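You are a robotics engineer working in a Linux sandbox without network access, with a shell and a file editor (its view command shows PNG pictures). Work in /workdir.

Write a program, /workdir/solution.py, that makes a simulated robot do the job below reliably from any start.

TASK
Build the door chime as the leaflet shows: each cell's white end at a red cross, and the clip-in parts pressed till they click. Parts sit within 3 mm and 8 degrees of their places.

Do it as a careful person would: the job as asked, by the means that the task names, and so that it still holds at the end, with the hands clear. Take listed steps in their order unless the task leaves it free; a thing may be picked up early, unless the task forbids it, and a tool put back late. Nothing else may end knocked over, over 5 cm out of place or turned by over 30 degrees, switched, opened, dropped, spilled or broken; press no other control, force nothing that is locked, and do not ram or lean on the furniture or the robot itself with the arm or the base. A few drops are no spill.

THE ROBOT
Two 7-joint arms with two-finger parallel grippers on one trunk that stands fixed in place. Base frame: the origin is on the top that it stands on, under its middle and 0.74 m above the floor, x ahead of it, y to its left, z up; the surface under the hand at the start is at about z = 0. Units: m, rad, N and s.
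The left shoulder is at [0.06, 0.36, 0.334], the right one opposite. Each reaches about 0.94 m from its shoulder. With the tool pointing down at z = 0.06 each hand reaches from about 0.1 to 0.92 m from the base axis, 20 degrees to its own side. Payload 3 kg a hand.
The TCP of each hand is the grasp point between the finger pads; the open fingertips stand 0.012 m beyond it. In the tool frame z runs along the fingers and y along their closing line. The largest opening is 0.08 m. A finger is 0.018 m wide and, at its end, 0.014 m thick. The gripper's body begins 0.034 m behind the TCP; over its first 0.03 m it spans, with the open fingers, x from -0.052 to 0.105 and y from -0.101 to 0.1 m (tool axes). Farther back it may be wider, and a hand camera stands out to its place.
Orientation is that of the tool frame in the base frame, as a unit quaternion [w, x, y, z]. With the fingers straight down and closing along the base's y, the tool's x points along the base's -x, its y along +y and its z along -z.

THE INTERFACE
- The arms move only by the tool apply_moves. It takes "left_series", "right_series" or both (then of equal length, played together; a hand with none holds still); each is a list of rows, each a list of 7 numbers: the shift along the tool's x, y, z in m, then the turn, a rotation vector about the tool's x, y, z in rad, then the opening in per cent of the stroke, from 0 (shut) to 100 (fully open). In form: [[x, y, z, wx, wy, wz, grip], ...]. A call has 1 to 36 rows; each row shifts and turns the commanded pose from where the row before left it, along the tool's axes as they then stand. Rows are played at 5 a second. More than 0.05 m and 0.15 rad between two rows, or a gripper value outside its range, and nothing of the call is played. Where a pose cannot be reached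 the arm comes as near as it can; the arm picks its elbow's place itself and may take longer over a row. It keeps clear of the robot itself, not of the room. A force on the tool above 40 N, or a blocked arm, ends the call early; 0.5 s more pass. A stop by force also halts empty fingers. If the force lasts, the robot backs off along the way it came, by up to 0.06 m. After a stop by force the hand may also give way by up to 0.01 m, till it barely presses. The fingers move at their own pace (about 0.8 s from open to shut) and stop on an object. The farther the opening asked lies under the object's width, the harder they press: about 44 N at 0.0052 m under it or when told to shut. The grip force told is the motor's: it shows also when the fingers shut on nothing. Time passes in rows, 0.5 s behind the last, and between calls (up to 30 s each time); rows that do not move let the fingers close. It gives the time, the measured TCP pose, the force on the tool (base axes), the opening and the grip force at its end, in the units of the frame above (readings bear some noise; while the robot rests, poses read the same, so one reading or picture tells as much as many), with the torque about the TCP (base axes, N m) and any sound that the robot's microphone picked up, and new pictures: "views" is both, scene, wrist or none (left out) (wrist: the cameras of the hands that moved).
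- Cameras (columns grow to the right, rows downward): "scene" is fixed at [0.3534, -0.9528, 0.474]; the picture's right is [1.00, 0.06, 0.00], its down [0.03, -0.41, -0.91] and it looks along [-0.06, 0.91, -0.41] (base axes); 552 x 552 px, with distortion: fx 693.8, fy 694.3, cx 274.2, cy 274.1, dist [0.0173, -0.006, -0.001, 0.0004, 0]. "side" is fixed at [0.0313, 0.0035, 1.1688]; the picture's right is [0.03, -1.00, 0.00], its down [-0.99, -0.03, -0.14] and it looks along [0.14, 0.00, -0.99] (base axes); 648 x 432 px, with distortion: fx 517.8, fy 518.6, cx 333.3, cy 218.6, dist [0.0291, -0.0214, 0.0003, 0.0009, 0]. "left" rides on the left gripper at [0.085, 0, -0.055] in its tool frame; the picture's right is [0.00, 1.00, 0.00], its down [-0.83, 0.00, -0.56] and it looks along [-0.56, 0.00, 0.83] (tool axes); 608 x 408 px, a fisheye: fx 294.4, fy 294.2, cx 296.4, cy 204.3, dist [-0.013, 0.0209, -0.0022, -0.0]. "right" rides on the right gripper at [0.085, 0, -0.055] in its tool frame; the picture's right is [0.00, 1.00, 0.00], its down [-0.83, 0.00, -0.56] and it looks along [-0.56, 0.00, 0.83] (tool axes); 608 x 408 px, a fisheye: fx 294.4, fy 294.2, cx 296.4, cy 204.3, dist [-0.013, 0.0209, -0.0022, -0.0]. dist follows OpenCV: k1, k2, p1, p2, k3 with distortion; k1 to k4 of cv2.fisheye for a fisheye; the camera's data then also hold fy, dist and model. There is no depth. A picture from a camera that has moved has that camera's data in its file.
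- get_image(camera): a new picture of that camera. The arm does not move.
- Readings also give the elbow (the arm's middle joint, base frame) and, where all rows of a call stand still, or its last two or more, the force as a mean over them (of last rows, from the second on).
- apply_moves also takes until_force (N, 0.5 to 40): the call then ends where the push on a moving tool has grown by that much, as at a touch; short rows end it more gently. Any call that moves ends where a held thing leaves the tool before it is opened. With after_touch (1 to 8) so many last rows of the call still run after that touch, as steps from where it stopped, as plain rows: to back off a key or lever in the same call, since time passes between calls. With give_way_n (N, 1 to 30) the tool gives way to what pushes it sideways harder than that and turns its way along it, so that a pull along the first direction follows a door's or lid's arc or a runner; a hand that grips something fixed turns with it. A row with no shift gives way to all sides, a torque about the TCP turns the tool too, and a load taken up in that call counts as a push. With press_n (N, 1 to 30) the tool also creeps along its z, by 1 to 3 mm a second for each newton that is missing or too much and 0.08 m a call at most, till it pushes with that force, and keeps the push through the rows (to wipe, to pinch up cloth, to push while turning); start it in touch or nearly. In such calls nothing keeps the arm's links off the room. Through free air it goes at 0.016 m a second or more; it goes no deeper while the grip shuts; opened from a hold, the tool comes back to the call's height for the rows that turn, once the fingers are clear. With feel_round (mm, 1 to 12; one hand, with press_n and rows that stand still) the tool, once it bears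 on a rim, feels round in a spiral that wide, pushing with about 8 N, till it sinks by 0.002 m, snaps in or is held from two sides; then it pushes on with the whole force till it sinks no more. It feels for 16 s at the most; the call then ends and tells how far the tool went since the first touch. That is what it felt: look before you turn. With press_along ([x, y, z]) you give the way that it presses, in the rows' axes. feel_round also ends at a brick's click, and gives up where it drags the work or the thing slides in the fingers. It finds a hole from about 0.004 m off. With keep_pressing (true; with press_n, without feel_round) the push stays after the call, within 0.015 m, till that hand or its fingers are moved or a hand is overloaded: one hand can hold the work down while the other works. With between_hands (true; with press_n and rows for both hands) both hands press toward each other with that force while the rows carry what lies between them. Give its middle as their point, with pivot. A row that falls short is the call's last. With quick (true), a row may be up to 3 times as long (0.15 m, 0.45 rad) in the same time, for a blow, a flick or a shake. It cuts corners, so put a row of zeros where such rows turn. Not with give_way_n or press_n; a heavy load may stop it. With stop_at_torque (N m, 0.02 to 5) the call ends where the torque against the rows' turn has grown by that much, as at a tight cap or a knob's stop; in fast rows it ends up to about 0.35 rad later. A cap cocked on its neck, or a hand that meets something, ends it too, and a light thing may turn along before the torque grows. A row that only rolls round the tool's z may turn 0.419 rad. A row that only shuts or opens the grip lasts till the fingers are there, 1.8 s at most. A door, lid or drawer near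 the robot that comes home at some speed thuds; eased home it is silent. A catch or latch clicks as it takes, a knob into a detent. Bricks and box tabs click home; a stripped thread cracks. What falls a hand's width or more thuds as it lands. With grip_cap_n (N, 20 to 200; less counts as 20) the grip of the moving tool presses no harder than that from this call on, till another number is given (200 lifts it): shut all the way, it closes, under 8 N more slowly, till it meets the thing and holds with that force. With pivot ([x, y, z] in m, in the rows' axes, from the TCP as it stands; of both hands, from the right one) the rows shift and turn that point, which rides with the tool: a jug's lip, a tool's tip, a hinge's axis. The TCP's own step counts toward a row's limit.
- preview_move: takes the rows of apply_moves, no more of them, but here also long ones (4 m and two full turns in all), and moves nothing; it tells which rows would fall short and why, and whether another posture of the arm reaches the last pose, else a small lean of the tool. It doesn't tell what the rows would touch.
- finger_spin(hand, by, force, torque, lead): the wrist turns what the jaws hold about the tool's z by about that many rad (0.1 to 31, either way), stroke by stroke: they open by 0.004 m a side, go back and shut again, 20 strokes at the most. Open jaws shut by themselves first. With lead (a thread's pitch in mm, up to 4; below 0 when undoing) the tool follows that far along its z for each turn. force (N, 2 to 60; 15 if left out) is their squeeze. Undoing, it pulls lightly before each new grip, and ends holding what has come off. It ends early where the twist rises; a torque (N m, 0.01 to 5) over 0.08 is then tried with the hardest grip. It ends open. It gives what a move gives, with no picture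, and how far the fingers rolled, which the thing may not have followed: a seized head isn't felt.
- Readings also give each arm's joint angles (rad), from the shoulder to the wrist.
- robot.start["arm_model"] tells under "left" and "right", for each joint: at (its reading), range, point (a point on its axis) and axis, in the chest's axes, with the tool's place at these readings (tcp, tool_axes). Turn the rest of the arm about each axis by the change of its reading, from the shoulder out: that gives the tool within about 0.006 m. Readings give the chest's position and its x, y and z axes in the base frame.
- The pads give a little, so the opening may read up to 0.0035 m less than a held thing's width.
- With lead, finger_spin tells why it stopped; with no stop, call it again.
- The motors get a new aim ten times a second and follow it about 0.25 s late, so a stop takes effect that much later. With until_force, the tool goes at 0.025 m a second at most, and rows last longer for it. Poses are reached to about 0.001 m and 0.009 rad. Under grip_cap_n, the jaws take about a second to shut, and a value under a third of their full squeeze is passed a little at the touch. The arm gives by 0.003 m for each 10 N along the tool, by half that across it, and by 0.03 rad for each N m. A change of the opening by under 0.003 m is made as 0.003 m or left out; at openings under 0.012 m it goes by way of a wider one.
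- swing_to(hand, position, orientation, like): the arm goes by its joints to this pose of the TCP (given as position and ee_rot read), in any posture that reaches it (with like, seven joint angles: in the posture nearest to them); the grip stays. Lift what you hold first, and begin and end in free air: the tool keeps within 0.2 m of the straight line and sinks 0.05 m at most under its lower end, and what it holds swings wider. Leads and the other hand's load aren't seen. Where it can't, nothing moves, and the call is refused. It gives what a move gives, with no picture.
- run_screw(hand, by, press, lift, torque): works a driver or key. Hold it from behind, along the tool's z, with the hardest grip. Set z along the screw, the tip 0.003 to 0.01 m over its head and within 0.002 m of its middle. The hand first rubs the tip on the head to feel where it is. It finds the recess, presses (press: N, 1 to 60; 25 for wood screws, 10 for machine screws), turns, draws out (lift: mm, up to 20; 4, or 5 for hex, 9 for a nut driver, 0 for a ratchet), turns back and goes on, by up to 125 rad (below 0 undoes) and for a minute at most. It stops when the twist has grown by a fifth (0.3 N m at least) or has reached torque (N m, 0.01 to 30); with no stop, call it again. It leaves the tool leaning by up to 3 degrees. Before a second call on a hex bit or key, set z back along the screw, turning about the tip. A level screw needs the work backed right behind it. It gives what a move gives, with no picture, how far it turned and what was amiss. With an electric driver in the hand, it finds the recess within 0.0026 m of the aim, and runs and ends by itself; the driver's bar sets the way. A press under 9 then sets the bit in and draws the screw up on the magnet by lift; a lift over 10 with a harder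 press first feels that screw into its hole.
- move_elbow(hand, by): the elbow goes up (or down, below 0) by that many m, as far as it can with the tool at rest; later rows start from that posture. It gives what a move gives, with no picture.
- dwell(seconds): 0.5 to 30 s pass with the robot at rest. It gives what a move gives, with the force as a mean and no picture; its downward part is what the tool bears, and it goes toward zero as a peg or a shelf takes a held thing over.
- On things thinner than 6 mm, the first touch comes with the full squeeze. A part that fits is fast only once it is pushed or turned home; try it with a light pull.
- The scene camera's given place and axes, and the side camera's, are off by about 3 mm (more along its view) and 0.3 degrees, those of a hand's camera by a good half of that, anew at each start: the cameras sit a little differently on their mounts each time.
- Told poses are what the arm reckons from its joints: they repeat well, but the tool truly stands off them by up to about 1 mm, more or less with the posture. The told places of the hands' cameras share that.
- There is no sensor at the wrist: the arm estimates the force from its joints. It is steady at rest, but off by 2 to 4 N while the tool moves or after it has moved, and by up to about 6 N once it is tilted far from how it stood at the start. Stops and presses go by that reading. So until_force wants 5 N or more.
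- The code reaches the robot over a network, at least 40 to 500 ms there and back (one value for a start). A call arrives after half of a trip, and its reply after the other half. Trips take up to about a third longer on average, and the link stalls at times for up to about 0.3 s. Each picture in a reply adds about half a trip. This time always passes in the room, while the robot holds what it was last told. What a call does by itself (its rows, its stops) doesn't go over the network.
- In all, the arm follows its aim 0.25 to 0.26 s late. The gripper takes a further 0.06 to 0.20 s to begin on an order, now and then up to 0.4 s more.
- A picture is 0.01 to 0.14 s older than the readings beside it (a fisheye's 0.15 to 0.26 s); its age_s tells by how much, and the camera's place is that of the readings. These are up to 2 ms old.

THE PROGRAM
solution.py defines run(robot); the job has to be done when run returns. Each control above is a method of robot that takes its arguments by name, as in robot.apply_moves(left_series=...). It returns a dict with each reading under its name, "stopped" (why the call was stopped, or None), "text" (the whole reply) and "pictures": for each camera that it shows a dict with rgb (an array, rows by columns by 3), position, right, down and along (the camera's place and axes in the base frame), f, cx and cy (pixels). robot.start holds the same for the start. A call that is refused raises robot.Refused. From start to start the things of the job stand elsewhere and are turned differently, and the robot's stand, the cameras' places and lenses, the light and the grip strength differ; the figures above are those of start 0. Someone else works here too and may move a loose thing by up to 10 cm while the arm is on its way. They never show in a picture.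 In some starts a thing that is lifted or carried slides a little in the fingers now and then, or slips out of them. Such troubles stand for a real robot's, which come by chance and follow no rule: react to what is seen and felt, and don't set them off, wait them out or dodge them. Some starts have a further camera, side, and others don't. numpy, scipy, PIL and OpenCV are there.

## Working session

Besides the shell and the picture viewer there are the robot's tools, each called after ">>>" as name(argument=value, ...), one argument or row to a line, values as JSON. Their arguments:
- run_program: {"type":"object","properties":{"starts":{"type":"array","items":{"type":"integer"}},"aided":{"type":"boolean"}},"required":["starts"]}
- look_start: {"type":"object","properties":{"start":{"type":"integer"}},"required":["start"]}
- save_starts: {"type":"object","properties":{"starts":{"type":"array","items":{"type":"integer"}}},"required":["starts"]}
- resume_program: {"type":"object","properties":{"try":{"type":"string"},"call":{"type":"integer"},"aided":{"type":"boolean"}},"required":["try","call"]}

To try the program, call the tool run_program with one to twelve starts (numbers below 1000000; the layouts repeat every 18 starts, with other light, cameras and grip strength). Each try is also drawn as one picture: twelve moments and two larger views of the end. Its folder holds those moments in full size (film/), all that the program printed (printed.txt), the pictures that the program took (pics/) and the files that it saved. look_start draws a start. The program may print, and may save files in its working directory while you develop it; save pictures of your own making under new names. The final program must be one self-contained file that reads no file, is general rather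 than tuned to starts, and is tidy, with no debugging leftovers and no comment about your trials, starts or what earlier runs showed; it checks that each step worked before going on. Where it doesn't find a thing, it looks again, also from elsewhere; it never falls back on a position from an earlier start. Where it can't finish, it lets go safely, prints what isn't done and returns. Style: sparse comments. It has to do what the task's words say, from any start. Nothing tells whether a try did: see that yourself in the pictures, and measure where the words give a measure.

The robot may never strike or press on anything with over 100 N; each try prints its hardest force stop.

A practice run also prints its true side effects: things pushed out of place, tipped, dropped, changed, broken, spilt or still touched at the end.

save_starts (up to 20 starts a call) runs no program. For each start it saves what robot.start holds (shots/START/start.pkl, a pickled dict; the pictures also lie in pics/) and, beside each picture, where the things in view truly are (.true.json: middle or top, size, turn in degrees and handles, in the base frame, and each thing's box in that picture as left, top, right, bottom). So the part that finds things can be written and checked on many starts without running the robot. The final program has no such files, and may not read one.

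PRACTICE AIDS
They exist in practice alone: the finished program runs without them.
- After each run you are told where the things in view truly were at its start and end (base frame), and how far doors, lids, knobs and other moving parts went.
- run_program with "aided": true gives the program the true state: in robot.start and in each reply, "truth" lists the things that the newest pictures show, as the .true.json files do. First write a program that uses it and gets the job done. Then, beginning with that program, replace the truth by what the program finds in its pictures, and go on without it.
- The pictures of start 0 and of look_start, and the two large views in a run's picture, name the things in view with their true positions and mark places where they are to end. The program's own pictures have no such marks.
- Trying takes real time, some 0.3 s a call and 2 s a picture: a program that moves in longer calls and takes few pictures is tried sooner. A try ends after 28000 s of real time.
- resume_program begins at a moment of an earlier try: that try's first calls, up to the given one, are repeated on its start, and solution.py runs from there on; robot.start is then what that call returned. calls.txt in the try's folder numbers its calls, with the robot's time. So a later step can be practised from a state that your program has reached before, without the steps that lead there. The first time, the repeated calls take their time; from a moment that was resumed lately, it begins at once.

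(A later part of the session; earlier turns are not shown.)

```bash
cd /workdir; W=520 ./lg.sh runs/020_start4/log.txt | sed -e 's/left_position.*//' -e 's/right_position.*//'
```

```text
  82.0 mounts [-2.4 1.4 1.0 mm | 0.0 0.0 0.0 deg] [2.9 0.7 -0.1 mm | 0.0 0.0 0.0 deg] (344.2 20.2 7.0 mm) 15 []   [v013] r
 114.1 inspect bar mount <bar mount (1 0 0) 0.873 0.282 0.0868 False>   [v014] r
 114.1 move bar mount right (277.5 189.1 8.0 mm) (1 0 0) -> (450.0 -540.0 0.0 mm) (0 0 1) False
 118.1 locate [0.2 0.1 0.0 mm | 0.0 -0.0 -0.2 deg] 0.802   [v015] r
 118.1 locate [-0.2 0.1 0.0 mm | 0.0 -0.0 0.2 deg] 0.801   [v016] r
 122.3 at part [-0.0 0.2 -0.2 mm | -0.3 -0.2 0.3 deg]
 123.7 width -0.0015
 133.3 put [0.4 0.7 0.7 mm | -0.1 0.0 0.0 deg]   [v017] r
 135.7 move bar mount right (450.4 -539.3 11.5 mm) (0 0 1) -> (294.2 -35.0 7.0 mm) (0 0 1) True
 139.6 locate [0.2 1.4 0.0 mm | 0.0 -0.0 0.1 deg] 0.984   [v018] r
 139.6 locate [-0.0 -0.1 0.0 mm | -0.0 -0.0 0.1 deg] 0.984   [v019] r
 143.7 at part [-0.3 0.1 0.2 mm | -0.3 -0.0 0.2 deg]
 145.3 width -0.001   [v020] r
 145.3 hold [-1.1 0.5 -0.0 mm | 0.0 -0.0 0.0 deg] 0.962
 152.4 hold [-0.2 0.2 0.0 mm | 0.0 -0.0 0.0 deg] 1   [v021] r
 152.4 plate [0.9 -0.7 -0.1 mm | 0.0 0.0 0.0 deg] 0.969
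 152.4 plate [-0.3 0.2 -0.1 mm | 0.0 0.0 0.1 deg] 0.967   [v022] r
 158.8    touch r13 F [-1.1, -0.5, -0.5] z 35.5 w 15.0
 158.8 touch 2.5 0 [2.7 0.4 -7.5 mm | -0.2 -0.0 0.1 deg]
 162.5    stop: stopped in row 2 (right hand): the force on the tool passed its limit at 40 N (the readings are from after the stop); the commanded pose is now the measured one | F [-1.4, -0.3, 0.7] z 33.8 w 15.5
 162.5 felt {'press_n': 9, 'feel_round': 4} 3.7 [2.0 -1.4 -5.8 mm | -0.2 -0.0 0.1 deg] clock: 162.5 / 
 164.1 hold [-0.3 0.2 0.0 mm | 0.0 -0.0 0.0 deg] 0.593   [v023] r
 164.1 plate [-0.0 -0.2 -0.0 mm | 0.0 0.0 -0.1 deg] 0.854
 168.6    touch r10 F [-1.3, 0.6, -0.4] z 32.8 w 15.5
 168.6 touch -2.5 0 [-2.5 -0.4 -4.8 mm | -0.2 -0.0 0.0 deg]
 186.1 felt {'press_n': 9, 'feel_round': 4} 17.5 [0.5 0.3 -0.9 mm | -0.2 0.1 0.7 deg] clock: 186.1 / 
 187.7 hold [-0.3 0.3 0.0 mm | -0.0 -0.0 0.0 deg] 0.741   [v024] r
 187.7 plate [0.7 -1.0 0.1 mm | 0.0 0.0 0.5 deg] 0.793
 191.5    touch r7 F [-1.9, -2.5, 10.8] z 33.5 w 15.5
 191.5 touch 0 2.5 [0.5 2.8 -5.5 mm | -0.3 -0.2 -0.1 deg]
 208.9 felt {'press_n': 9, 'feel_round': 4} 17.4 [-4.7 4.0 -0.9 mm | 2.5 -0.8 -1.4 deg] clock: 208.9 / 
 210.4 hold [-0.4 0.3 -0.0 mm | 0.0 -0.0 0.0 deg] 0.667   [v025] r
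 210.4 plate [-1.8 -2.5 0.0 mm | 0.0 0.0 0.6 deg] 0.519
 214.1    touch r7 F [-1.2, -0.9, -0.5] z 36.9 w 15.5
 214.1 touch 1.2 0 [1.1 0.1 -8.9 mm | 0.2 -0.2 -0.2 deg]
 217.1 felt {'press_n': 9, 'give_way_n': 2} 3 [1.2 0.0 -8.6 mm | 0.3 -0.1 -0.3 deg] clock: 217.1 / 
 218.6 hold [-0.5 0.3 -0.0 mm | -0.0 -0.0 0.0 deg] 0.63   [v026] r
 218.6 plate [0.1 -0.1 -0.2 mm | 0.0 0.0 0.2 deg] 0.57
 222.9    stop: stopped in row 10 (right hand): the force on the tool passed its limit at 40 N (the readings are from after the stop); the commanded pose is now the measured one | F [-2.6, 0.2, -0.3] z 33.8 w 15.5
 222.9 touch -1.2 0 [-0.6 -0.3 -5.8 mm | -0.2 -0.0 -0.0 deg]
 229.2    stop: stopped in row 2 (right hand): it sank and bears again, or is held from two sides; the commanded pose is now the measured one | heard: snap | F [-1.0, -0.8, -1.1] z 27.3 w 15.5
 229.2 felt {'press_n': 9, 'feel_round': 2} 6.3 [-2.7 2.3 0.7 mm | 0.1 -0.1 -0.1 deg] clock: 229.2 / 
 248.2 inspect long resonator <long resonator (0 1 0) 0.873 0.264 0.1 False>   [v027] l
 248.2 move long resonator left (358.6 392.4 10.1 mm) (0 1 0) -> (441.5 525.3 10.1 mm) (0 1 0) False
 272.7    refused left [1.41, 0.77, -1.57, -2.72, 1.08, 2.12, 2.7] [2.22, 0.98, -1.83, -2.93, 1.19, 2.1, 2.73] it found no way there; nothing moved   [v028] l
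 275.0    refused left [1.82, 0.88, -1.7, -2.83, 1.14, 2.1, 2.71] [2.22, 0.98, -1.83, -2.93, 1.19, 2.1, 2.73] it found no way there; nothing moved
 275.0    refused left [1.82, 0.88, -1.7, -2.83, 1.14, 2.1, 2.71] [2.02, 0.93, -1.76, -2.88, 1.16, 2.1, 2.72] it found no way there; nothing moved
 278.7    refused left [1.96, 1.09, -2.18, -2.7, 0.79, 1.69, 2.79] [2.22, 0.98, -1.83, -2.93, 1.19, 2.1, 2.73] it found no way there; nothing moved
 278.7    refused left [1.96, 1.09, -2.18, -2.7, 0.79, 1.69, 2.79] [2.22, 0.98, -1.83, -2.93, 1.19, 2.1, 2.73] it found no way there; nothing moved
 281.1    refused left [2.06, 1.07, -1.99, -2.81, 1.01, 1.86, 2.74] [2.22, 0.98, -1.83, -2.93, 1.19, 2.1, 2.73] it found no way there; nothing moved
 286.0    refused left [1.6, 1.22, -1.87, -2.81, 0.9, 1.67, 2.54] [2.22, 0.98, -1.83, -2.93, 1.19, 2.1, 2.73] it found no way there; nothing moved
 288.2    refused left [1.9, 1.12, -1.84, -2.86, 1.06, 1.87, 2.62] [2.22, 0.98, -1.83, -2.93, 1.19, 2.1, 2.73] it found no way there; nothing moved
 288.2    refused left [1.9, 1.12, -1.84, -2.86, 1.06, 1.87, 2.62] [2.06, 1.05, -1.84, -2.9, 1.12, 1.98, 2.67] it found no way there; nothing moved
 293.7    refused left [2.21, 0.75, -2.11, -2.55, 0.36, 1.84, 2.71] [2.22, 0.98, -1.83, -2.93, 1.19, 2.1, 2.73] it found no way there; nothing moved
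 295.9    refused left [2.19, 0.91, -1.94, -2.73, 0.81, 1.93, 2.68] [2.22, 0.98, -1.83, -2.93, 1.19, 2.1, 2.73] it found no way there; nothing moved
 297.8    refused left [2.2, 0.95, -1.89, -2.83, 1.0, 2.01, 2.7] [2.22, 0.98, -1.83, -2.93, 1.19, 2.1, 2.73] it found no way there; nothing moved
 297.8     ! swing_clear raised no way for the left arm
 297.8     noway goals 1 [2.2, 0.95, -1.89, -2.83, 1.0, 2.01, 2.7] (371.4 408.2 178.4 mm)
 297.8     ! travel raised no way for the left arm
 297.8 PRINT no way for the left arm; trying again
 302.7 move long resonator left (358.6 392.4 10.1 mm) (0 1 0) -> (441.5 525.3 10.1 mm) (0 1 0) False   [v029] l
 311.2 locate [0.3 0.1 0.0 mm | 0.0 -0.0 0.1 deg] 0.835   [v030] l
 311.2 locate [0.1 0.4 0.0 mm | 0.0 -0.0 -0.0 deg] 0.842   [v031] l
 315.5 at part [-0.7 0.2 -0.5 mm | 0.3 -0.0 -0.1 deg]
 317.4 width -0.0002
 324.4 put [1.1 -0.3 0.6 mm | -0.0 -0.1 -0.1 deg]   [v032] l
 326.5 move long resonator left (451.1 539.7 10.1 mm) (0 1 0) -> (441.5 525.3 42.0 mm) (1 0 0) False
 329.2 locate [-0.9 0.8 -0.0 mm | -0.0 -0.0 0.2 deg] 0.798   [v033] l
 329.2 locate [-0.1 0.3 -0.0 mm | -0.0 -0.0 -0.4 deg] 0.813   [v034] l
 333.6 at part [-0.7 0.1 -0.1 mm | 0.2 0.0 0.1 deg]
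 335.4 width -0.0007
 343.7    touch r11 F [-1.1, 3.2, 1.6] z 49.6 w 33.3   [v035] l
 343.7 put [-0.1 0.4 2.3 mm | -0.1 -0.1 0.1 deg]
 345.7 move long resonator left (449.9 540.4 42.0 mm) (1 0 0) -> (450.0 540.0 0.0 mm) (0 0 1) False
 349.8 locate [0.9 0.3 0.0 mm | 0.0 0.0 1.6 deg] 0.841   [v036] l
 349.8 locate [-0.1 0.1 0.0 mm | 0.0 0.0 -0.3 deg] 0.872   [v037] l
 354.0 at part [1.0 -0.0 0.4 mm | -0.1 -0.1 -0.2 deg]
 355.5 width 0
 364.3 put [-0.3 -0.3 0.7 mm | 0.0 0.1 0.1 deg]   [v038] l
 366.7 move long resonator left (449.7 539.6 17.0 mm) (0 0 1) -> (266.9 14.1 7.0 mm) (0 0 1) True
 369.3 locate [-0.6 0.7 0.0 mm | -0.0 -0.0 0.0 deg] 1   [v039] l
 369.3 locate [-0.1 0.1 0.0 mm | -0.0 -0.0 -0.0 deg] 1   [v040] l
 373.7 at part [-0.2 -0.0 -0.7 mm | -0.5 0.0 -0.3 deg]
 375.4 width 0   [v041] l
 375.4 hold [-0.1 0.3 -0.0 mm | 0.0 0.0 -0.1 deg] 0.795
 381.0 hold [0.6 -0.0 -0.0 mm | 0.0 0.0 0.0 deg] 0.808   [v042] l
 381.0 plate [-1.9 -0.8 -0.3 mm | -0.0 -0.0 0.9 deg] 0.845
 381.0 plate [-0.2 -0.2 -0.4 mm | -0.0 -0.0 -0.0 deg] 0.856   [v043] l
 387.7    touch r15 F [1.3, 0.4, -2.0] z 36.9 w 20.0
 387.7 touch 2.5 0 [1.9 0.5 -3.9 mm | 0.1 -0.1 -0.1 deg]
 397.8    stop: stopped in row 2 (left hand): it sank and bears again, or is held from two sides; the commanded pose is now the measured one | heard: snap | F [1.1, 0.6, -0.4] z 32.3 w 20.0
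 397.8 felt {'press_n': 9, 'feel_round': 4} 10.1 [2.1 4.8 0.7 mm | 0.0 -0.6 0.0 deg] clock: 397.8 / 
 400.0 end
```

```bash
cd /workdir; export OMP_NUM_THREADS=1; ./lg.sh runs/017_start38/log.txt | sed -n '/ 420.2 move/,/ 470.6/p;/ 723.0 move/,/P15\|snap/p' | grep -v touch | cut -c1-130; cat > x.py <<'E'
from gt import *
ims=[]
for p in P:
    if (p['run'][-2:],p['loc']) in (('38',42),('38',75),('39',104)):
        k=p['kind']; h,g=ests(p); w=V(p,p['plate'][1]); hold=w.d['held'][1]
        pl=platefit(w,k,hold); others=scene_of(w)[1:]+[(k.shape,w.tool@hold)]
        o=Outline(w,PLATE,pl,others); o.search(pl,2)
        o2=Outline(w,k.shape,w.tool@h,scene_of(w)); o2.search(w.tool@h,2)
        ims.append(draw(w,[(o,pl),(o2,w.tool@h)],2.3,(300,230),(278,350),0.7))
save('v/a.png',grid(ims,3))
E
python x.py
```

```text
 420.2 move cell right (421.9 -346.5 16.9 mm) (0 0 1) -> (275.2 -214.4 7.0 mm) (0 0 1) True
 422.0 locate [-0.2 0.5 0.0 mm | 0.0 -0.0 -0.2 deg] 0.922   [v042] r
 425.1 at part [0.9 -0.8 -0.2 mm | -0.0 -0.0 -0.1 deg]
 427.2 width -0.0025   [v043] r
 427.2 hold [-1.3 0.4 -0.0 mm | -0.0 0.0 0.0 deg] 0.666
 440.2 hold [0.6 -0.1 0.0 mm | 0.0 0.0 -0.1 deg] 0.931   [v044] r
 440.2 plate [-0.1 0.2 0.1 mm | 0.0 0.0 0.0 deg] 0.803
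 444.4 push 15 [-0.1 0.2 8.5 mm | 0.2 0.2 0.1 deg] False
 445.7 hold [-0.5 0.0 -0.0 mm | 0.0 0.0 -0.0 deg] 0.913   [v045] r
 445.7 plate [0.6 -0.5 -0.1 mm | 0.0 0.0 -0.1 deg] 0.753
 449.2 push 15 [0.4 0.9 8.4 mm | -0.0 -0.1 -0.1 deg] False
 450.6 hold [0.2 -0.0 -0.0 mm | -0.0 -0.0 0.0 deg] 0.911   [v046] r
 450.6 plate [-0.0 0.4 -0.3 mm | 0.0 0.0 -0.0 deg] 0.759
 455.1 push 15 [-0.1 0.2 0.0 mm | -0.1 -0.2 0.1 deg] False
 467.2 inspect strap None   [v047] r
 470.6 inspect strap <strap (0 0 1) 0.607 0.127 0.364 False>   [v048] r
 723.0 move long resonator left (526.8 358.3 16.2 mm) (0 0 1) -> (220.5 -131.0 7.0 mm) (0 0 1) True
 732.7 locate [1.5 -1.6 2.4 mm | -0.1 -0.7 0.1 deg] 0.914   [v075] l
 735.8 at part [-0.5 0.3 0.3 mm | 0.2 0.2 -0.1 deg]
 737.3 width 0.0001   [v076] l
 737.3 hold [0.1 0.5 0.0 mm | 0.0 0.0 0.0 deg] 0.908
 742.3 hold [0.5 -0.0 0.0 mm | -0.0 0.0 -0.0 deg] 0.838   [v077] l
 742.3 plate [0.9 1.1 0.8 mm | -0.0 0.0 0.2 deg] 0.634
 747.1 push 15 [-0.1 0.2 5.8 mm | -0.0 -0.2 0.2 deg] False
 748.5 hold [-0.3 0.0 0.0 mm | 0.0 0.0 0.0 deg] 0.64   [v078] l
 748.5 plate [-0.6 -0.5 1.1 mm | 0.0 -0.0 -0.0 deg] 0.657
 752.3 push 15 [-0.1 -0.0 6.0 mm | -0.6 0.0 -0.1 deg] False
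 753.8 hold [0.1 -0.0 0.0 mm | 0.0 0.0 0.0 deg] 0.704   [v079] l
 753.8 plate [-0.1 0.4 0.6 mm | -0.0 -0.0 -0.0 deg] 0.65
 757.3 push 15 [-0.4 0.3 6.5 mm | -0.2 0.0 -0.1 deg] False
 758.6 hold [0.1 -0.0 0.0 mm | -0.0 0.0 -0.0 deg] 0.7   [v080] l
 758.6 plate [0.1 -0.3 0.7 mm | -0.0 -0.0 -0.0 deg] 0.641
```

View /workdir/v/a.png

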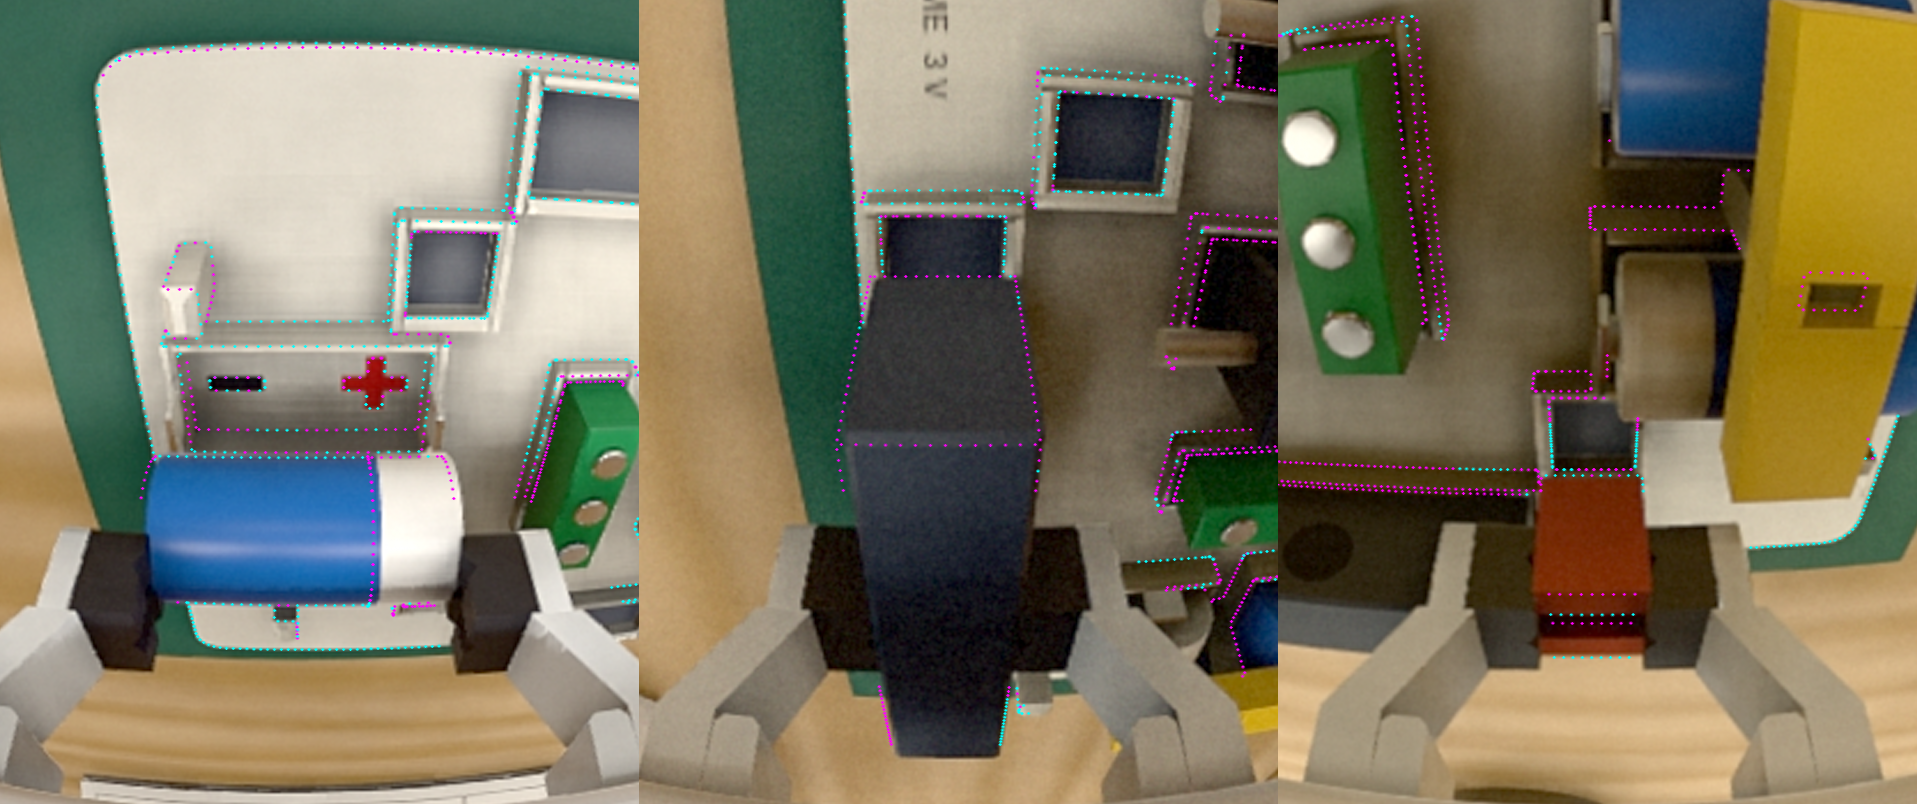

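```bash
cd /workdir; export OMP_NUM_THREADS=1; cat > x.py <<'E'
from gt import *
ims=[]
v=loadv('runs/020_start4/v021.pkl'); w=loadv('runs/017_start38/v021.pkl')
for v,c in ((v,(300,110)),(w,(310,110))):
    pl,q=fit([v],PLATE,v.d['plate'],[],NEARLY_STILL,(5,3,2)); print(q)
    o=Outline(v,PLATE,pl,[],6.0); o.search(pl,2)
    ims.append(draw(v,[(o,pl)],4.8,c,(400,125),1.0))
save('v/a.png',grid(ims,1))
E
python x.py
```

```text
0.9687282835302293
0.8134311952699513
```

View /workdir/v/a.png

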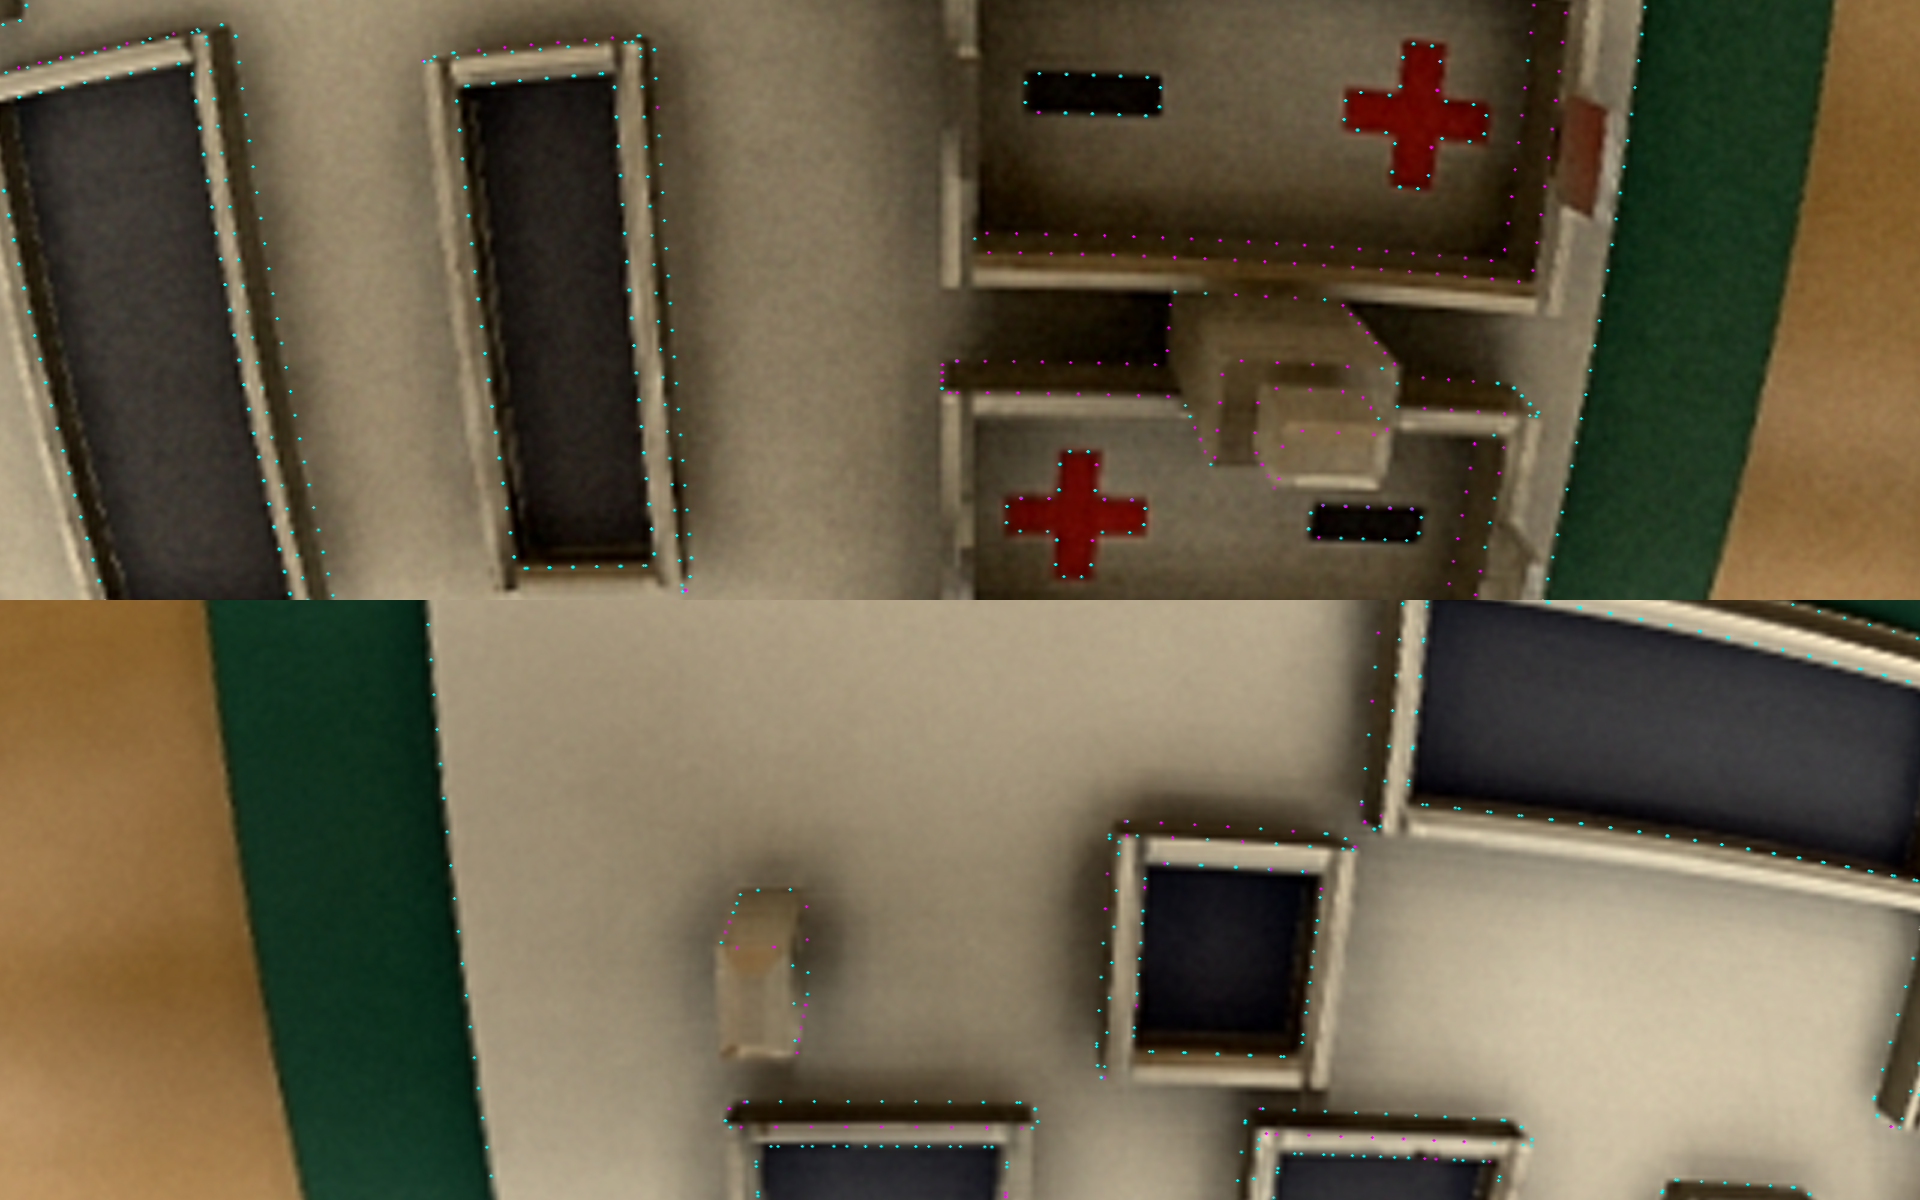

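```bash
cd /workdir; export OMP_NUM_THREADS=1; cat > bundle.py <<'E'
from gt import *
from scipy.spatial import cKDTree
D=dict(wall=2.8,rim=6.0,lip=4.5,clear=0.3,hu=120.,hv=92.,thick=5.,cwall=2.8,crim=9.,clip=7.5,cu=25.5,cv=13.3,mark=15.,post_u=7.,post_v=4.6,post_h=27.,stop_h=18.,stop_v=5.,stop_u=3.,cell_u=83.,cell_v=21.)
def make(d):
    def pocket(u, v, half_u, half_v, wall, rim, lip, lined=True):
        prisms = []
        for side in (1, -1):
            profile = [(0, 0), (wall, 0), (wall, rim), (1.5, rim), (0, lip)]
            prisms.append(Prism([(v + side * (half_v + out), z) for out, z in profile], 0, about(half_u + wall, u), "white"))
            prisms.append(Prism([(z, u + side * (half_u + out)) for out, z in profile], 1, about(half_v + wall, v), "white"))
        return prisms + lined * [block(about(half_u, u), about(half_v, v), (0, lip), "grey", solid=False)]
    arc = [(d['hu']-8 + 8 * np.cos(angle), d['hv']-8 + 8 * np.sin(angle)) for angle in np.radians([0, 30, 60, 90])]
    half = arc + [(-x, y) for x, y in arc[::-1]]; cu=d['cell_u']; c=d['clear']; W=(d['wall'],d['rim'],d['lip'])
    prisms = [Prism(half + [(-x, -y) for x, y in half], 2, (-d['thick'], 0), "white"),
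              block(about(142), about(107), (-7, -d['thick']), "mat", traced=False, solid=False),
              block(about(d['post_u'], cu), about(d['post_v']), (0, d['post_h']), "white"), block(about(4, cu), about(2.5), (d['post_h'], 36), "white")]
    for u, v, half_u, half_v in [(-79, 0, 12, 30), (-27, 0, 12, 30), (19, 0, 7, 24), (0, 77, 31, 10), (0, -77, 42, 10)]:
        prisms += pocket(u, v, half_u + c, half_v + c,*W)
    for side in (1, -1):
        prisms += pocket(side * 46.9, 50, 8+c, 9+c,*W) + pocket(side * 55.2, -50, 8+c, 9+c,*W) + pocket(cu, side * d['cell_v'], d['cu'], d['cv'], d['cwall'],d['crim'],d['clip'], False)
        prisms += [block(about(d['stop_u'], side * u), about(d['stop_v'], v), (0, d['stop_h']), "white") for u, v in ((89, 50), (104, -50))]
        prisms += [block(about(0.5, cu + end), about(5, side * 21), (8, 18), "steel", traced=False) for end in (26.4, -26.4)]
        for u, half_u, half_v, paint in ((d['mark'], 6.9, 1.8, "red"), (d['mark'], 1.8, 6.9, "red"), (-d['mark'], 6, 1.8, "black")):
            prisms.append(block(about(half_u, cu + side * u), about(half_v, side * d['cell_v']), (0, 0.05), paint, solid=False))
    return Shape(prisms)
def edges(s): return np.vstack([p.edges for p in s.prisms if p.traced])
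views=[]
for r in RUNS+['runs/020_start4']:
    L=open(r+'/log.txt').read().split('\n'); ids=[]
    for k,l in enumerate(L):
        m=re.search(r'\[v(\d+)\]',l)
        if m: last=int(m.group(1))
        if ' plate [' in l and last not in ids: ids.append(last)
    for i in list(range(8,14))+ids[:8]:
        v=loadv(f'{r}/v{i:03d}.pkl'); ref=loadv(f'{r}/v015.pkl')
        if i<14:
            same=[x for x in (loadv(f'{r}/v{j:03d}.pkl') for j in range(14,120) if os.path.exists(f'{r}/v{j:03d}.pkl')) if x.d['side']==v.d['side']][:1]
            if not same: continue
            v.mount=same[0].mount; v.d['plate']=ref.d['plate']
        v.others=scene_of(v)[1:]+([(KINDS[v.d['held'][0]].shape,v.tool@v.d['held'][1])] if v.d['held'] else []); v.pl=v.d['plate']; views.append(v)
print(len(views))
names=list(D); sig6=np.array([5*MM,5*MM,1*MM,.004,.004,.02])
for it in range(3):
    s=make(D); E=edges(s); dE=np.array([(edges(make({**D,n:D[n]+0.1}))-E)/0.1 for n in names])
    N=np.eye(len(names))/0.5**2*10; g=np.zeros(len(names)); Q=[]; Z=[]
    for v in views:
        v.pl,q=fit([v],s,v.d['plate'],v.others,sig6,(4,2)); Q.append(q); Z.append(step_between(v.d['plate'],v.pl))
        o=Outline(v,s,v.pl,v.others); o.search(v.pl,2.5); r=o.misfit(v.pl); pts=o.points.copy()
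        run=E[:,1]-E[:,0]; t=np.clip(np.einsum('nek,ek->ne',pts[:,None]-E[:,0],run)/(run**2).sum(1),0,1)
        w=np.linalg.norm(E[:,0]+t[...,None]*run-pts[:,None],axis=2).argmin(1); t=t[np.arange(len(w)),w][:,None]
        A=[]
        for k in range(len(names)):
            o.points=pts+0.01*(dE[k,w,0]*(1-t)+dE[k,w,1]*t); A.append((o.misfit(v.pl)-r)/0.01)
        o.points=pts; A=np.array(A).T; B=np.array([(o.misfit(nudged(v.pl,e))-r)/1e-5 for e in np.eye(6)*1e-5]).T
        W=o.strength/(1+r**2)**2
        H=np.linalg.inv(B.T@(B*W[:,None])+np.diag(sig6**-2)); AB=A.T@(B*W[:,None])
        N+=A.T@(A*W[:,None])-AB@H@AB.T; g+=A.T@(W*r)-AB@H@(B.T@(W*r))
    step=-np.linalg.solve(N,g)*1.3
    for n,x in zip(names,step): D[n]+=x
    print('q %.3f'%np.mean(Q),'z %.2f±%.2f'%(np.mean(Z,0)[2]*1e3,np.std(Z,0)[2]*1e3),' '.join('%s %.2f'%(n,D[n]) for n in names),flush=True)
E
time python bundle.py
```

```text
70
q 0.847 z -0.15±0.28 wall 2.63 rim 5.98 lip 4.57 clear 0.34 hu 119.95 hv 92.02 thick 3.89 cwall 2.72 crim 9.13 clip 7.93 cu 25.54 cv 13.34 mark 15.03 post_u 7.03 post_v 4.58 post_h 26.83 stop_h 18.39 stop_v 5.05 stop_u 3.01 cell_u 83.08 cell_v 21.06
q 0.848 z -0.20±0.28 wall 2.58 rim 5.95 lip 4.61 clear 0.35 hu 119.97 hv 92.03 thick 3.11 cwall 2.69 crim 9.16 clip 8.02 cu 25.56 cv 13.35 mark 15.03 post_u 7.05 post_v 4.57 post_h 26.77 stop_h 18.50 stop_v 5.05 stop_u 3.03 cell_u 83.10 cell_v 21.07
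q 0.850 z -0.23±0.28 wall 2.56 rim 5.91 lip 4.65 clear 0.36 hu 119.97 hv 92.04 thick 2.56 cwall 2.68 crim 9.17 clip 8.05 cu 25.57 cv 13.35 mark 15.04 post_u 7.05 post_v 4.56 post_h 26.76 stop_h 18.53 stop_v 5.05 stop_u 3.04 cell_u 83.10 cell_v 21.07
real	2m41.824s
user	2m31.061s
sys	0m10.211s
```

```bash
cd /workdir; export OMP_NUM_THREADS=1; python - <<'E'
from ed import sub
sub('b_models.py','[(0, 0), (2.8, 0), (2.8, rim),','[(0, 0), (2.6, 0), (2.6, rim),')
sub('b_models.py','half_u + 2.8','half_u + 2.6'); sub('b_models.py','half_v + 2.8','half_v + 2.6')
sub('b_models.py','2, (-5, 0), "white"),','2, (-3, 0), "white"),')
sub('c_view.py','''def fit(views, shape, pose, others, sigma, reaches=(6, 3, 2), axes=np.eye(3)):
    """Refines a pose on the pictures' edges. sigma: how far it may shift along and turn about the given axes.

    Returns the pose, and the share of the expected edges that the pictures show."""
    start, basis, sigma = pose, np.kron(np.eye(2), axes), np.array(sigma, float)
    for reach in reaches:
        outlines = [Outline(view, shape, pose, others) for view in views]
''','''def outlines_of(views, pieces, pose, others):
    """The outlines of a thing made of (shape, seat) pieces, with their points in the thing's own frame."""
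    placed = [(shape, pose @ seat) for shape, seat in pieces]
    for view, (index, (shape, seat)) in itertools.product(views, enumerate(pieces)):
        outline = Outline(view, *placed[index], others + placed[:index] + placed[index + 1:])
        outline.points = apply(seat, outline.points)
        yield outline


def fit(views, shape, pose, others, sigma, reaches=(6, 3, 2), axes=np.eye(3), riders=()):
    """Refines a pose on the pictures' edges. sigma: how far it may shift along and turn about the given axes.

    Returns the pose, and the share of the expected edges that the pictures show."""
    start, basis, sigma = pose, np.kron(np.eye(2), axes), np.array(sigma, float)
    for reach in reaches:
        outlines = list(outlines_of(views, [(shape, np.eye(4)), *riders], pose, others))
''')
E
cat > x.py <<'E'
from gt import *
import time
for r in RUNS:
    L=open(r+'/log.txt').read().split('\n'); ids=[]
    for k,l in enumerate(L):
        m=re.search(r'\[v(\d+)\]',l)
        if m: last=int(m.group(1))
        if ' plate [' in l and last not in ids: ids.append(last)
    for i in ids[5::2]:
        v=loadv(f'{r}/v{i:03d}.pkl'); sc=scene_of(v)[1:]; n=len(v.d['seated'])
        held=[(KINDS[v.d['held'][0]].shape,v.tool@v.d['held'][1])] if v.d['held'] else []
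        a,qa=fit([v],PLATE,v.d['plate'],sc+held,NEARLY_STILL,(5,3,2))
        riders=[(KINDS[k].shape,s) for k,s in v.d['seated'] if KINDS[k] not in BARS]; rest=[x for x,(k,s) in zip(sc,v.d['seated']) if KINDS[k] in BARS]+sc[n:]+held
        t=time.process_time(); b,qb=fit([v],PLATE,v.d['plate'],rest,NEARLY_STILL,(5,3,2),riders=riders); t=time.process_time()-t
        c,qc=fit([v],PLATE,shifted(v.d['plate'],np.array([0.006,0.008,0])),rest,NEARLY_STILL,(5,3,2),riders=riders)
        d,qd=fit([v],PLATE,c,rest,ON_TABLE,(24,12,6,3,2),riders=riders)
        print(r[-2:],i,n,'plain',mm(step_between(v.d['plate'],a))[:19],'%.2f'%qa,' riders',mm(step_between(v.d['plate'],b)),'%.2f %.1fs'%(qb,t),' off %.1f q %.2f -> %.1f q %.2f'%(gap(b,c)[0]*1e3,qc,gap(b,d)[0]*1e3,qd),flush=True)
E
python x.py
```

```text
36 52 5 plain [  1.5   0.4   0.2  0.75  riders [  1.5   0.5   0.2 |  -0.0   0.0  -0.2] 0.76 1.1s  off 7.5 q 0.18 -> 2.8 q 0.30
36 67 6 plain [  0.0   0.6  -0.5  0.75  riders [  0.0   0.5  -0.3 |   0.0  -0.0   0.1] 0.74 1.1s  off 10.3 q 0.12 -> 1.6 q 0.64
36 69 6 plain [  0.1   0.0  -0.6  0.75  riders [  0.1  -0.0  -0.4 |   0.0   0.0  -0.0] 0.75 1.1s  off 10.0 q 0.11 -> 2.0 q 0.52
36 71 6 plain [  0.2   0.3   0.1  0.73  riders [  0.2   0.2   0.2 |   0.0  -0.0   0.1] 0.75 0.6s  off 9.4 q 0.11 -> 1.8 q 0.59
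36 81 7 plain [ -0.2  -1.3  -0.5  0.67  riders [ -0.0  -0.8  -0.2 |  -0.0   0.0  -0.1] 0.67 0.8s  off 10.2 q 0.07 -> 0.4 q 0.62
36 108 8 plain [  0.2  -0.5  -1.0  0.56  riders [  0.3  -0.4  -0.8 |  -0.0   0.0  -0.1] 0.66 0.8s  off 10.2 q 0.15 -> 3.9 q 0.25
36 117 10 plain [ -1.1  -0.0   0.3  0.58  riders [ -0.9   0.0   0.4 |  -0.0   0.0   0.3] 0.64 0.8s  off 7.2 q 0.15 -> 3.2 q 0.37
36 126 11 plain [  0.3   0.1  -0.3  0.61  riders [  0.3   0.2  -0.1 |  -0.0  -0.0  -0.1] 0.68 0.8s  off 8.5 q 0.10 -> 0.2 q 0.65
36 135 11 plain [  0.1  -0.1   0.6  0.55  riders [  0.2  -0.2   0.8 |   0.0  -0.0  -0.0] 0.60 1.2s  off 9.0 q 0.10 -> 0.5 q 0.59
36 140 12 plain [ -0.8   0.4   0.2  0.50  riders [ -0.8   0.3   0.2 |   0.0   0.0   0.1] 0.61 1.0s  off 9.7 q 0.12 -> 1.3 q 0.54
36 145 13 plain [  1.1  -1.1  -0.3  0.54  riders [  1.0  -1.1  -0.2 |  -0.0  -0.0   0.1] 0.60 1.1s  off 8.9 q 0.17 -> 2.6 q 0.44
36 158 13 plain [  0.7  -1.1  -0.1  0.63  riders [  0.6  -0.9   0.0 |  -0.0   0.0  -0.1] 0.70 1.0s  off 10.5 q 0.08 -> 0.1 q 0.70
37 47 5 plain [ -0.1  -0.8   0.2  0.73  riders [ -0.1  -0.8   0.2 |   0.0   0.0  -0.0] 0.72 0.7s  off 10.0 q 0.10 -> 1.8 q 0.43
37 75 7 plain [ -1.3   0.9   0.1  0.63  riders [ -1.2   0.8   0.3 |   0.0  -0.0   0.1] 0.65 0.5s  off 9.4 q 0.08 -> 0.2 q 0.64
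37 91 9 plain [  0.2  -0.0  -0.0  0.63  riders [  0.1  -0.1   0.0 |  -0.0   0.0  -0.1] 0.69 0.6s  off 9.0 q 0.14 -> 2.5 q 0.52
37 105 11 plain [ -0.1   0.1  -0.2  0.50  riders [ -0.1   0.0  -0.0 |  -0.0  -0.0   0.2] 0.60 0.6s  off 9.0 q 0.16 -> 0.3 q 0.60
37 110 12 plain [ -0.3  -0.3  -0.3  0.61  riders [ -0.3  -0.3  -0.1 |   0.0   0.0   0.0] 0.71 0.7s  off 9.0 q 0.15 -> 0.6 q 0.71
37 112 12 plain [ -0.1  -0.3   0.1  0.59  riders [ -0.0  -0.3   0.2 |   0.0   0.0  -0.0] 0.71 0.6s  off 10.0 q 0.13 -> 0.3 q 0.71
37 122 12 plain [  0.7  -2.1   0.7  0.58  riders [  0.7  -2.1   0.8 |  -0.0   0.0  -0.1] 0.67 0.7s  off 8.3 q 0.23 -> 2.8 q 0.41
38 45 4 plain [  0.4  -0.6   0.0  0.77  riders [  0.3  -0.5   0.2 |   0.0   0.0  -0.1] 0.79 0.5s  off 6.5 q 0.29 -> 3.0 q 0.40
38 61 5 plain [ -0.3  -0.5  -0.4  0.78  riders [ -0.3  -0.5  -0.3 |  -0.0   0.0   0.1] 0.73 0.5s  off 7.9 q 0.10 -> 0.9 q 0.64
38 78 6 plain [ -0.6  -0.4   1.1  0.67  riders [ -0.7  -0.5   1.1 |   0.0  -0.0  -0.0] 0.63 0.6s  off 9.4 q 0.28 -> 5.1 q 0.33
38 80 6 plain [  0.0  -0.3   0.7  0.66  riders [  0.0  -0.3   0.6 |  -0.0  -0.0  -0.0] 0.65 0.6s  off 7.1 q 0.30 -> 3.1 q 0.31
38 101 8 plain [  1.0  -1.1   0.5  0.53  riders [  1.0  -1.1   0.7 |   0.0  -0.0   0.0] 0.59 0.9s  off 10.2 q 0.09 -> 2.4 q 0.34
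38 126 10 plain [ -0.6   0.3  -0.1  0.66  riders [ -0.6   0.4   0.1 |   0.0  -0.0  -0.1] 0.68 0.8s  off 8.6 q 0.16 -> 0.5 q 0.70
38 135 11 plain [  0.3   0.0   0.0  0.51  riders [ -0.1   0.1   0.3 |  -0.0  -0.0  -0.1] 0.56 0.9s  off 9.5 q 0.18 -> 1.0 q 0.58
38 140 12 plain [  0.2   1.4  -0.0  0.31  riders [  0.2   1.4   0.2 |  -0.0  -0.0   0.0] 0.51 0.9s  off 7.1 q 0.14 -> 0.1 q 0.51
38 152 12 plain [  0.0   0.0  -0.1  0.46  riders [  0.1   0.0   0.1 |   0.0   0.0   0.3] 0.60 0.9s  off 6.8 q 0.21 -> 3.0 q 0.29
39 68 5 plain [  0.2  -0.3   0.2  0.78  riders [  0.2  -0.3   0.2 |   0.0   0.0   0.0] 0.76 0.7s  off 8.9 q 0.14 -> 1.1 q 0.64
39 97 7 plain [ -1.9   0.1  -0.9  0.76  riders [ -1.7   0.0  -0.6 |  -0.0  -0.0  -0.0] 0.68 1.1s  off 10.6 q 0.10 -> 0.0 q 0.68
39 107 8 plain [ -0.0  -0.5   0.1  0.46  riders [  0.0  -0.5   0.6 |   0.0  -0.0   0.0] 0.55 1.4s  off 9.9 q 0.05 -> 1.5 q 0.35
39 109 8 plain [ -0.1   0.1   0.1  0.46  riders [ -0.0   0.2   0.7 |   0.0   0.0   0.1] 0.53 1.1s  off 8.1 q 0.08 -> 2.5 q 0.28
39 111 8 plain [ -0.1   0.1   0.1  0.51  riders [  0.0   0.1   0.7 |   0.0  -0.0  -0.0] 0.54 1.4s  off 8.2 q 0.07 -> 1.7 q 0.30
39 126 9 plain [ -0.8  -0.0   0.4  0.63  riders [ -0.8   0.3   0.5 |  -0.0  -0.0  -0.2] 0.68 1.1s  off 9.5 q 0.11 -> 2.7 q 0.43
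39 133 10 plain [  0.2   0.7   0.2  0.67  riders [  0.1   0.7   0.4 |   0.0  -0.0  -0.1] 0.69 1.1s  off 6.6 q 0.15 -> 1.2 q 0.55
```

```bash
cd /workdir; export OMP_NUM_THREADS=1; cat > x.py <<'E'
from gt import *
def hand2(opening):
    half=opening/2/MM
    return Shape([block(about(8.5),(side*(half+0.2),side*(half+9)),(-5,12),"black") for side in (1,-1)]+[block(about(27), about(104), (-110, -32), "unknown")])
R=[]
for p in P:
    if p['kind'] not in (MOUNT,COIL,TERMINAL): continue
    h,g=ests(p); k,a,gv,pose,others,w=cache[id(p)]
    keep=gv.hand; gv.hand=hand2(2*k.body[k.seat_axis])
    f,q=fit([gv],k.shape,gv.tool@g,others,(3*MM,1*MM,3*MM,FIXED,FIXED,0.005),(3,2,2),gv.tool[:3,:3]); gv.hand=keep
    d=(inverse(gv.tool)@f)[:3,3]-h[:3,3]; R.append((k.name,d*1e3))
    print(p['run'][-2:],k.name[:6],p['loc'],'fixed z: %5.2f'%((g-h)[0,3]*1e3),' free:',d*1e3,'y abs %.2f'%((inverse(gv.tool)@f)[1,3]*1e3),'%.2f'%q)
for n in ('bar mount','coil','terminal block'):
    r=np.array([d for k,d in R if k==n]); print(n,r.mean(0),r.std(0))
E
python x.py
```

```text
36 coil 19 fixed z: -0.98  free: [-0.95  0.25 -0.02] y abs 0.01 0.69
36 coil 25 fixed z: -0.60  free: [-0.4   0.1  -0.18] y abs 0.07 0.67
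36 termin 34 fixed z: -0.38  free: [-0.67 -0.07  0.32] y abs 0.05 0.61
36 bar mo 106 fixed z: -0.81  free: [-3.29  0.23  1.53] y abs 0.08 0.71
36 bar mo 114 fixed z: -1.36  free: [-3.   -0.52  1.11] y abs -0.32 0.66
36 bar mo 123 fixed z: -0.47  free: [-1.84 -0.16  1.03] y abs -0.29 0.75
36 bar mo 132 fixed z: -1.55  free: [-3.08 -0.43  1.11] y abs -0.19 0.72
37 coil 17 fixed z:  0.13  free: [-0.57  0.22  0.48] y abs 0.37 0.66
37 coil 25 fixed z: -0.24  free: [ 0.02  0.13 -0.29] y abs 0.11 0.66
37 termin 31 fixed z: -0.19  free: [-0.22  0.98  0.04] y abs 0.25 0.60
37 bar mo 81 fixed z: -0.03  free: [-2.48  0.56  1.55] y abs 0.28 0.68
37 bar mo 89 fixed z: -0.48  free: [-2.02  1.11  1.17] y abs 0.32 0.69
37 bar mo 95 fixed z: -0.77  free: [-2.58  0.31  1.22] y abs 0.35 0.77
37 bar mo 103 fixed z: -0.66  free: [-2.73  0.12  1.61] y abs 0.35 0.74
38 coil 19 fixed z: -0.54  free: [ 0.28 -0.29 -0.77] y abs 0.15 0.75
38 coil 26 fixed z: -0.32  free: [ 0.26  0.4  -0.45] y abs 0.08 0.74
38 termin 34 fixed z: -0.27  free: [ 0.06  0.69 -0.35] y abs 0.07 0.63
38 bar mo 99 fixed z: -1.07  free: [-3.01  0.01  1.31] y abs 0.02 0.68
38 bar mo 116 fixed z: -0.69  free: [-1.87  0.2   0.81] y abs 0.33 0.62
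38 bar mo 124 fixed z: -0.05  free: [-1.86 -0.08  1.23] y abs 0.14 0.68
38 bar mo 132 fixed z:  0.06  free: [-2.96  0.05  1.82] y abs 0.11 0.65
39 coil 17 fixed z: -0.49  free: [ 0.04 -0.38 -0.42] y abs 0.24 0.73
39 coil 35 fixed z: -1.19  free: [-0.54  0.9  -0.45] y abs 0.27 0.71
39 coil 41 fixed z: -0.48  free: [ 0.27 -0.16 -0.62] y abs 0.11 0.74
39 coil 47 fixed z: -0.57  free: [ 0.07  0.29 -0.5 ] y abs 0.08 0.70
39 termin 54 fixed z: -0.22  free: [-0.12  0.31 -0.11] y abs 0.14 0.75
39 bar mo 104 fixed z: -0.10  free: [-1.87 -0.02  1.43] y abs 0.32 0.76
39 bar mo 116 fixed z: -1.10  free: [-2.13  0.09  0.78] y abs 0.38 0.79
39 bar mo 124 fixed z: -0.98  free: [-1.97  0.82  0.75] y abs 0.21 0.67
39 bar mo 131 fixed z: -1.18  free: [-1.99  0.31  0.59] y abs 0.16 0.77
bar mount [-2.42  0.16  1.19] [0.51 0.4  0.34]
coil [-0.15  0.15 -0.32] [0.41 0.35 0.33]
terminal block [-0.24  0.47 -0.02] [0.27 0.4  0.24]
```

```bash
cd /workdir; export OMP_NUM_THREADS=1; cat > x.py <<'E'
from gt import *
ims=[]
for p in P:
    if p['kind'] is STRAP and p['loc']!=59:
        h,g=ests(p); k,a,gv,pose,others,w=cache[id(p)]; pose=gv.tool@h
        ims+=overlay(a,k.shape,[pose],others,3.4,(70,150))
        for name,pt in (('top',(0,15,12)),('top',(0,-15,12)),('end',(0,32,6)),('end',(0,-32,6)),('hole',(0,0,12))):
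            print(name,a.sample(a.project(apply(pose,np.array([pt])*MM)))[0].round(),end=' ')
        print()
ims2=[]
for r,i in ((37,42),(37,43),(38,47),(38,48)):
    v=loadv(f'runs/017_start{r}/v{i:03d}.pkl'); j=[n for n,q in v.d['loose']].index('strap'); pose=v.d['loose'][j][1]
    pose,q=fit([v],STRAP.shape,pose,scene_of(v,j),ON_TABLE); print(q)
    ims2+=[cv2.resize(x,(238,238)) for x in overlay(v,STRAP.shape,[pose],scene_of(v,j),2,(119,119))]
save('v/a.png',np.vstack([grid(ims,8),grid(ims2,8)]))
E
python x.py
```

```text
top [203. 154.   4.] top [198. 149.   6.] end [172. 127.   1.] end [189. 142.   2.] hole [102.  75.  -0.] 
top [202. 155.   3.] top [184. 141.   2.] end [182. 136.   3.] end [171. 130.   0.] hole [98. 75. -0.] 
top [233. 180.  36.] top [184. 140.  12.] end [242. 188.  38.] end [109.  76.   0.] hole [75. 41.  2.] 
top [233. 176.  14.] top [186. 140.   4.] end [180. 131.   4.] end [149. 111.   2.] hole [116.  86.   3.] 
0.5018203485813705
0.45327545567396577
0.4559184448288799
0.9
```

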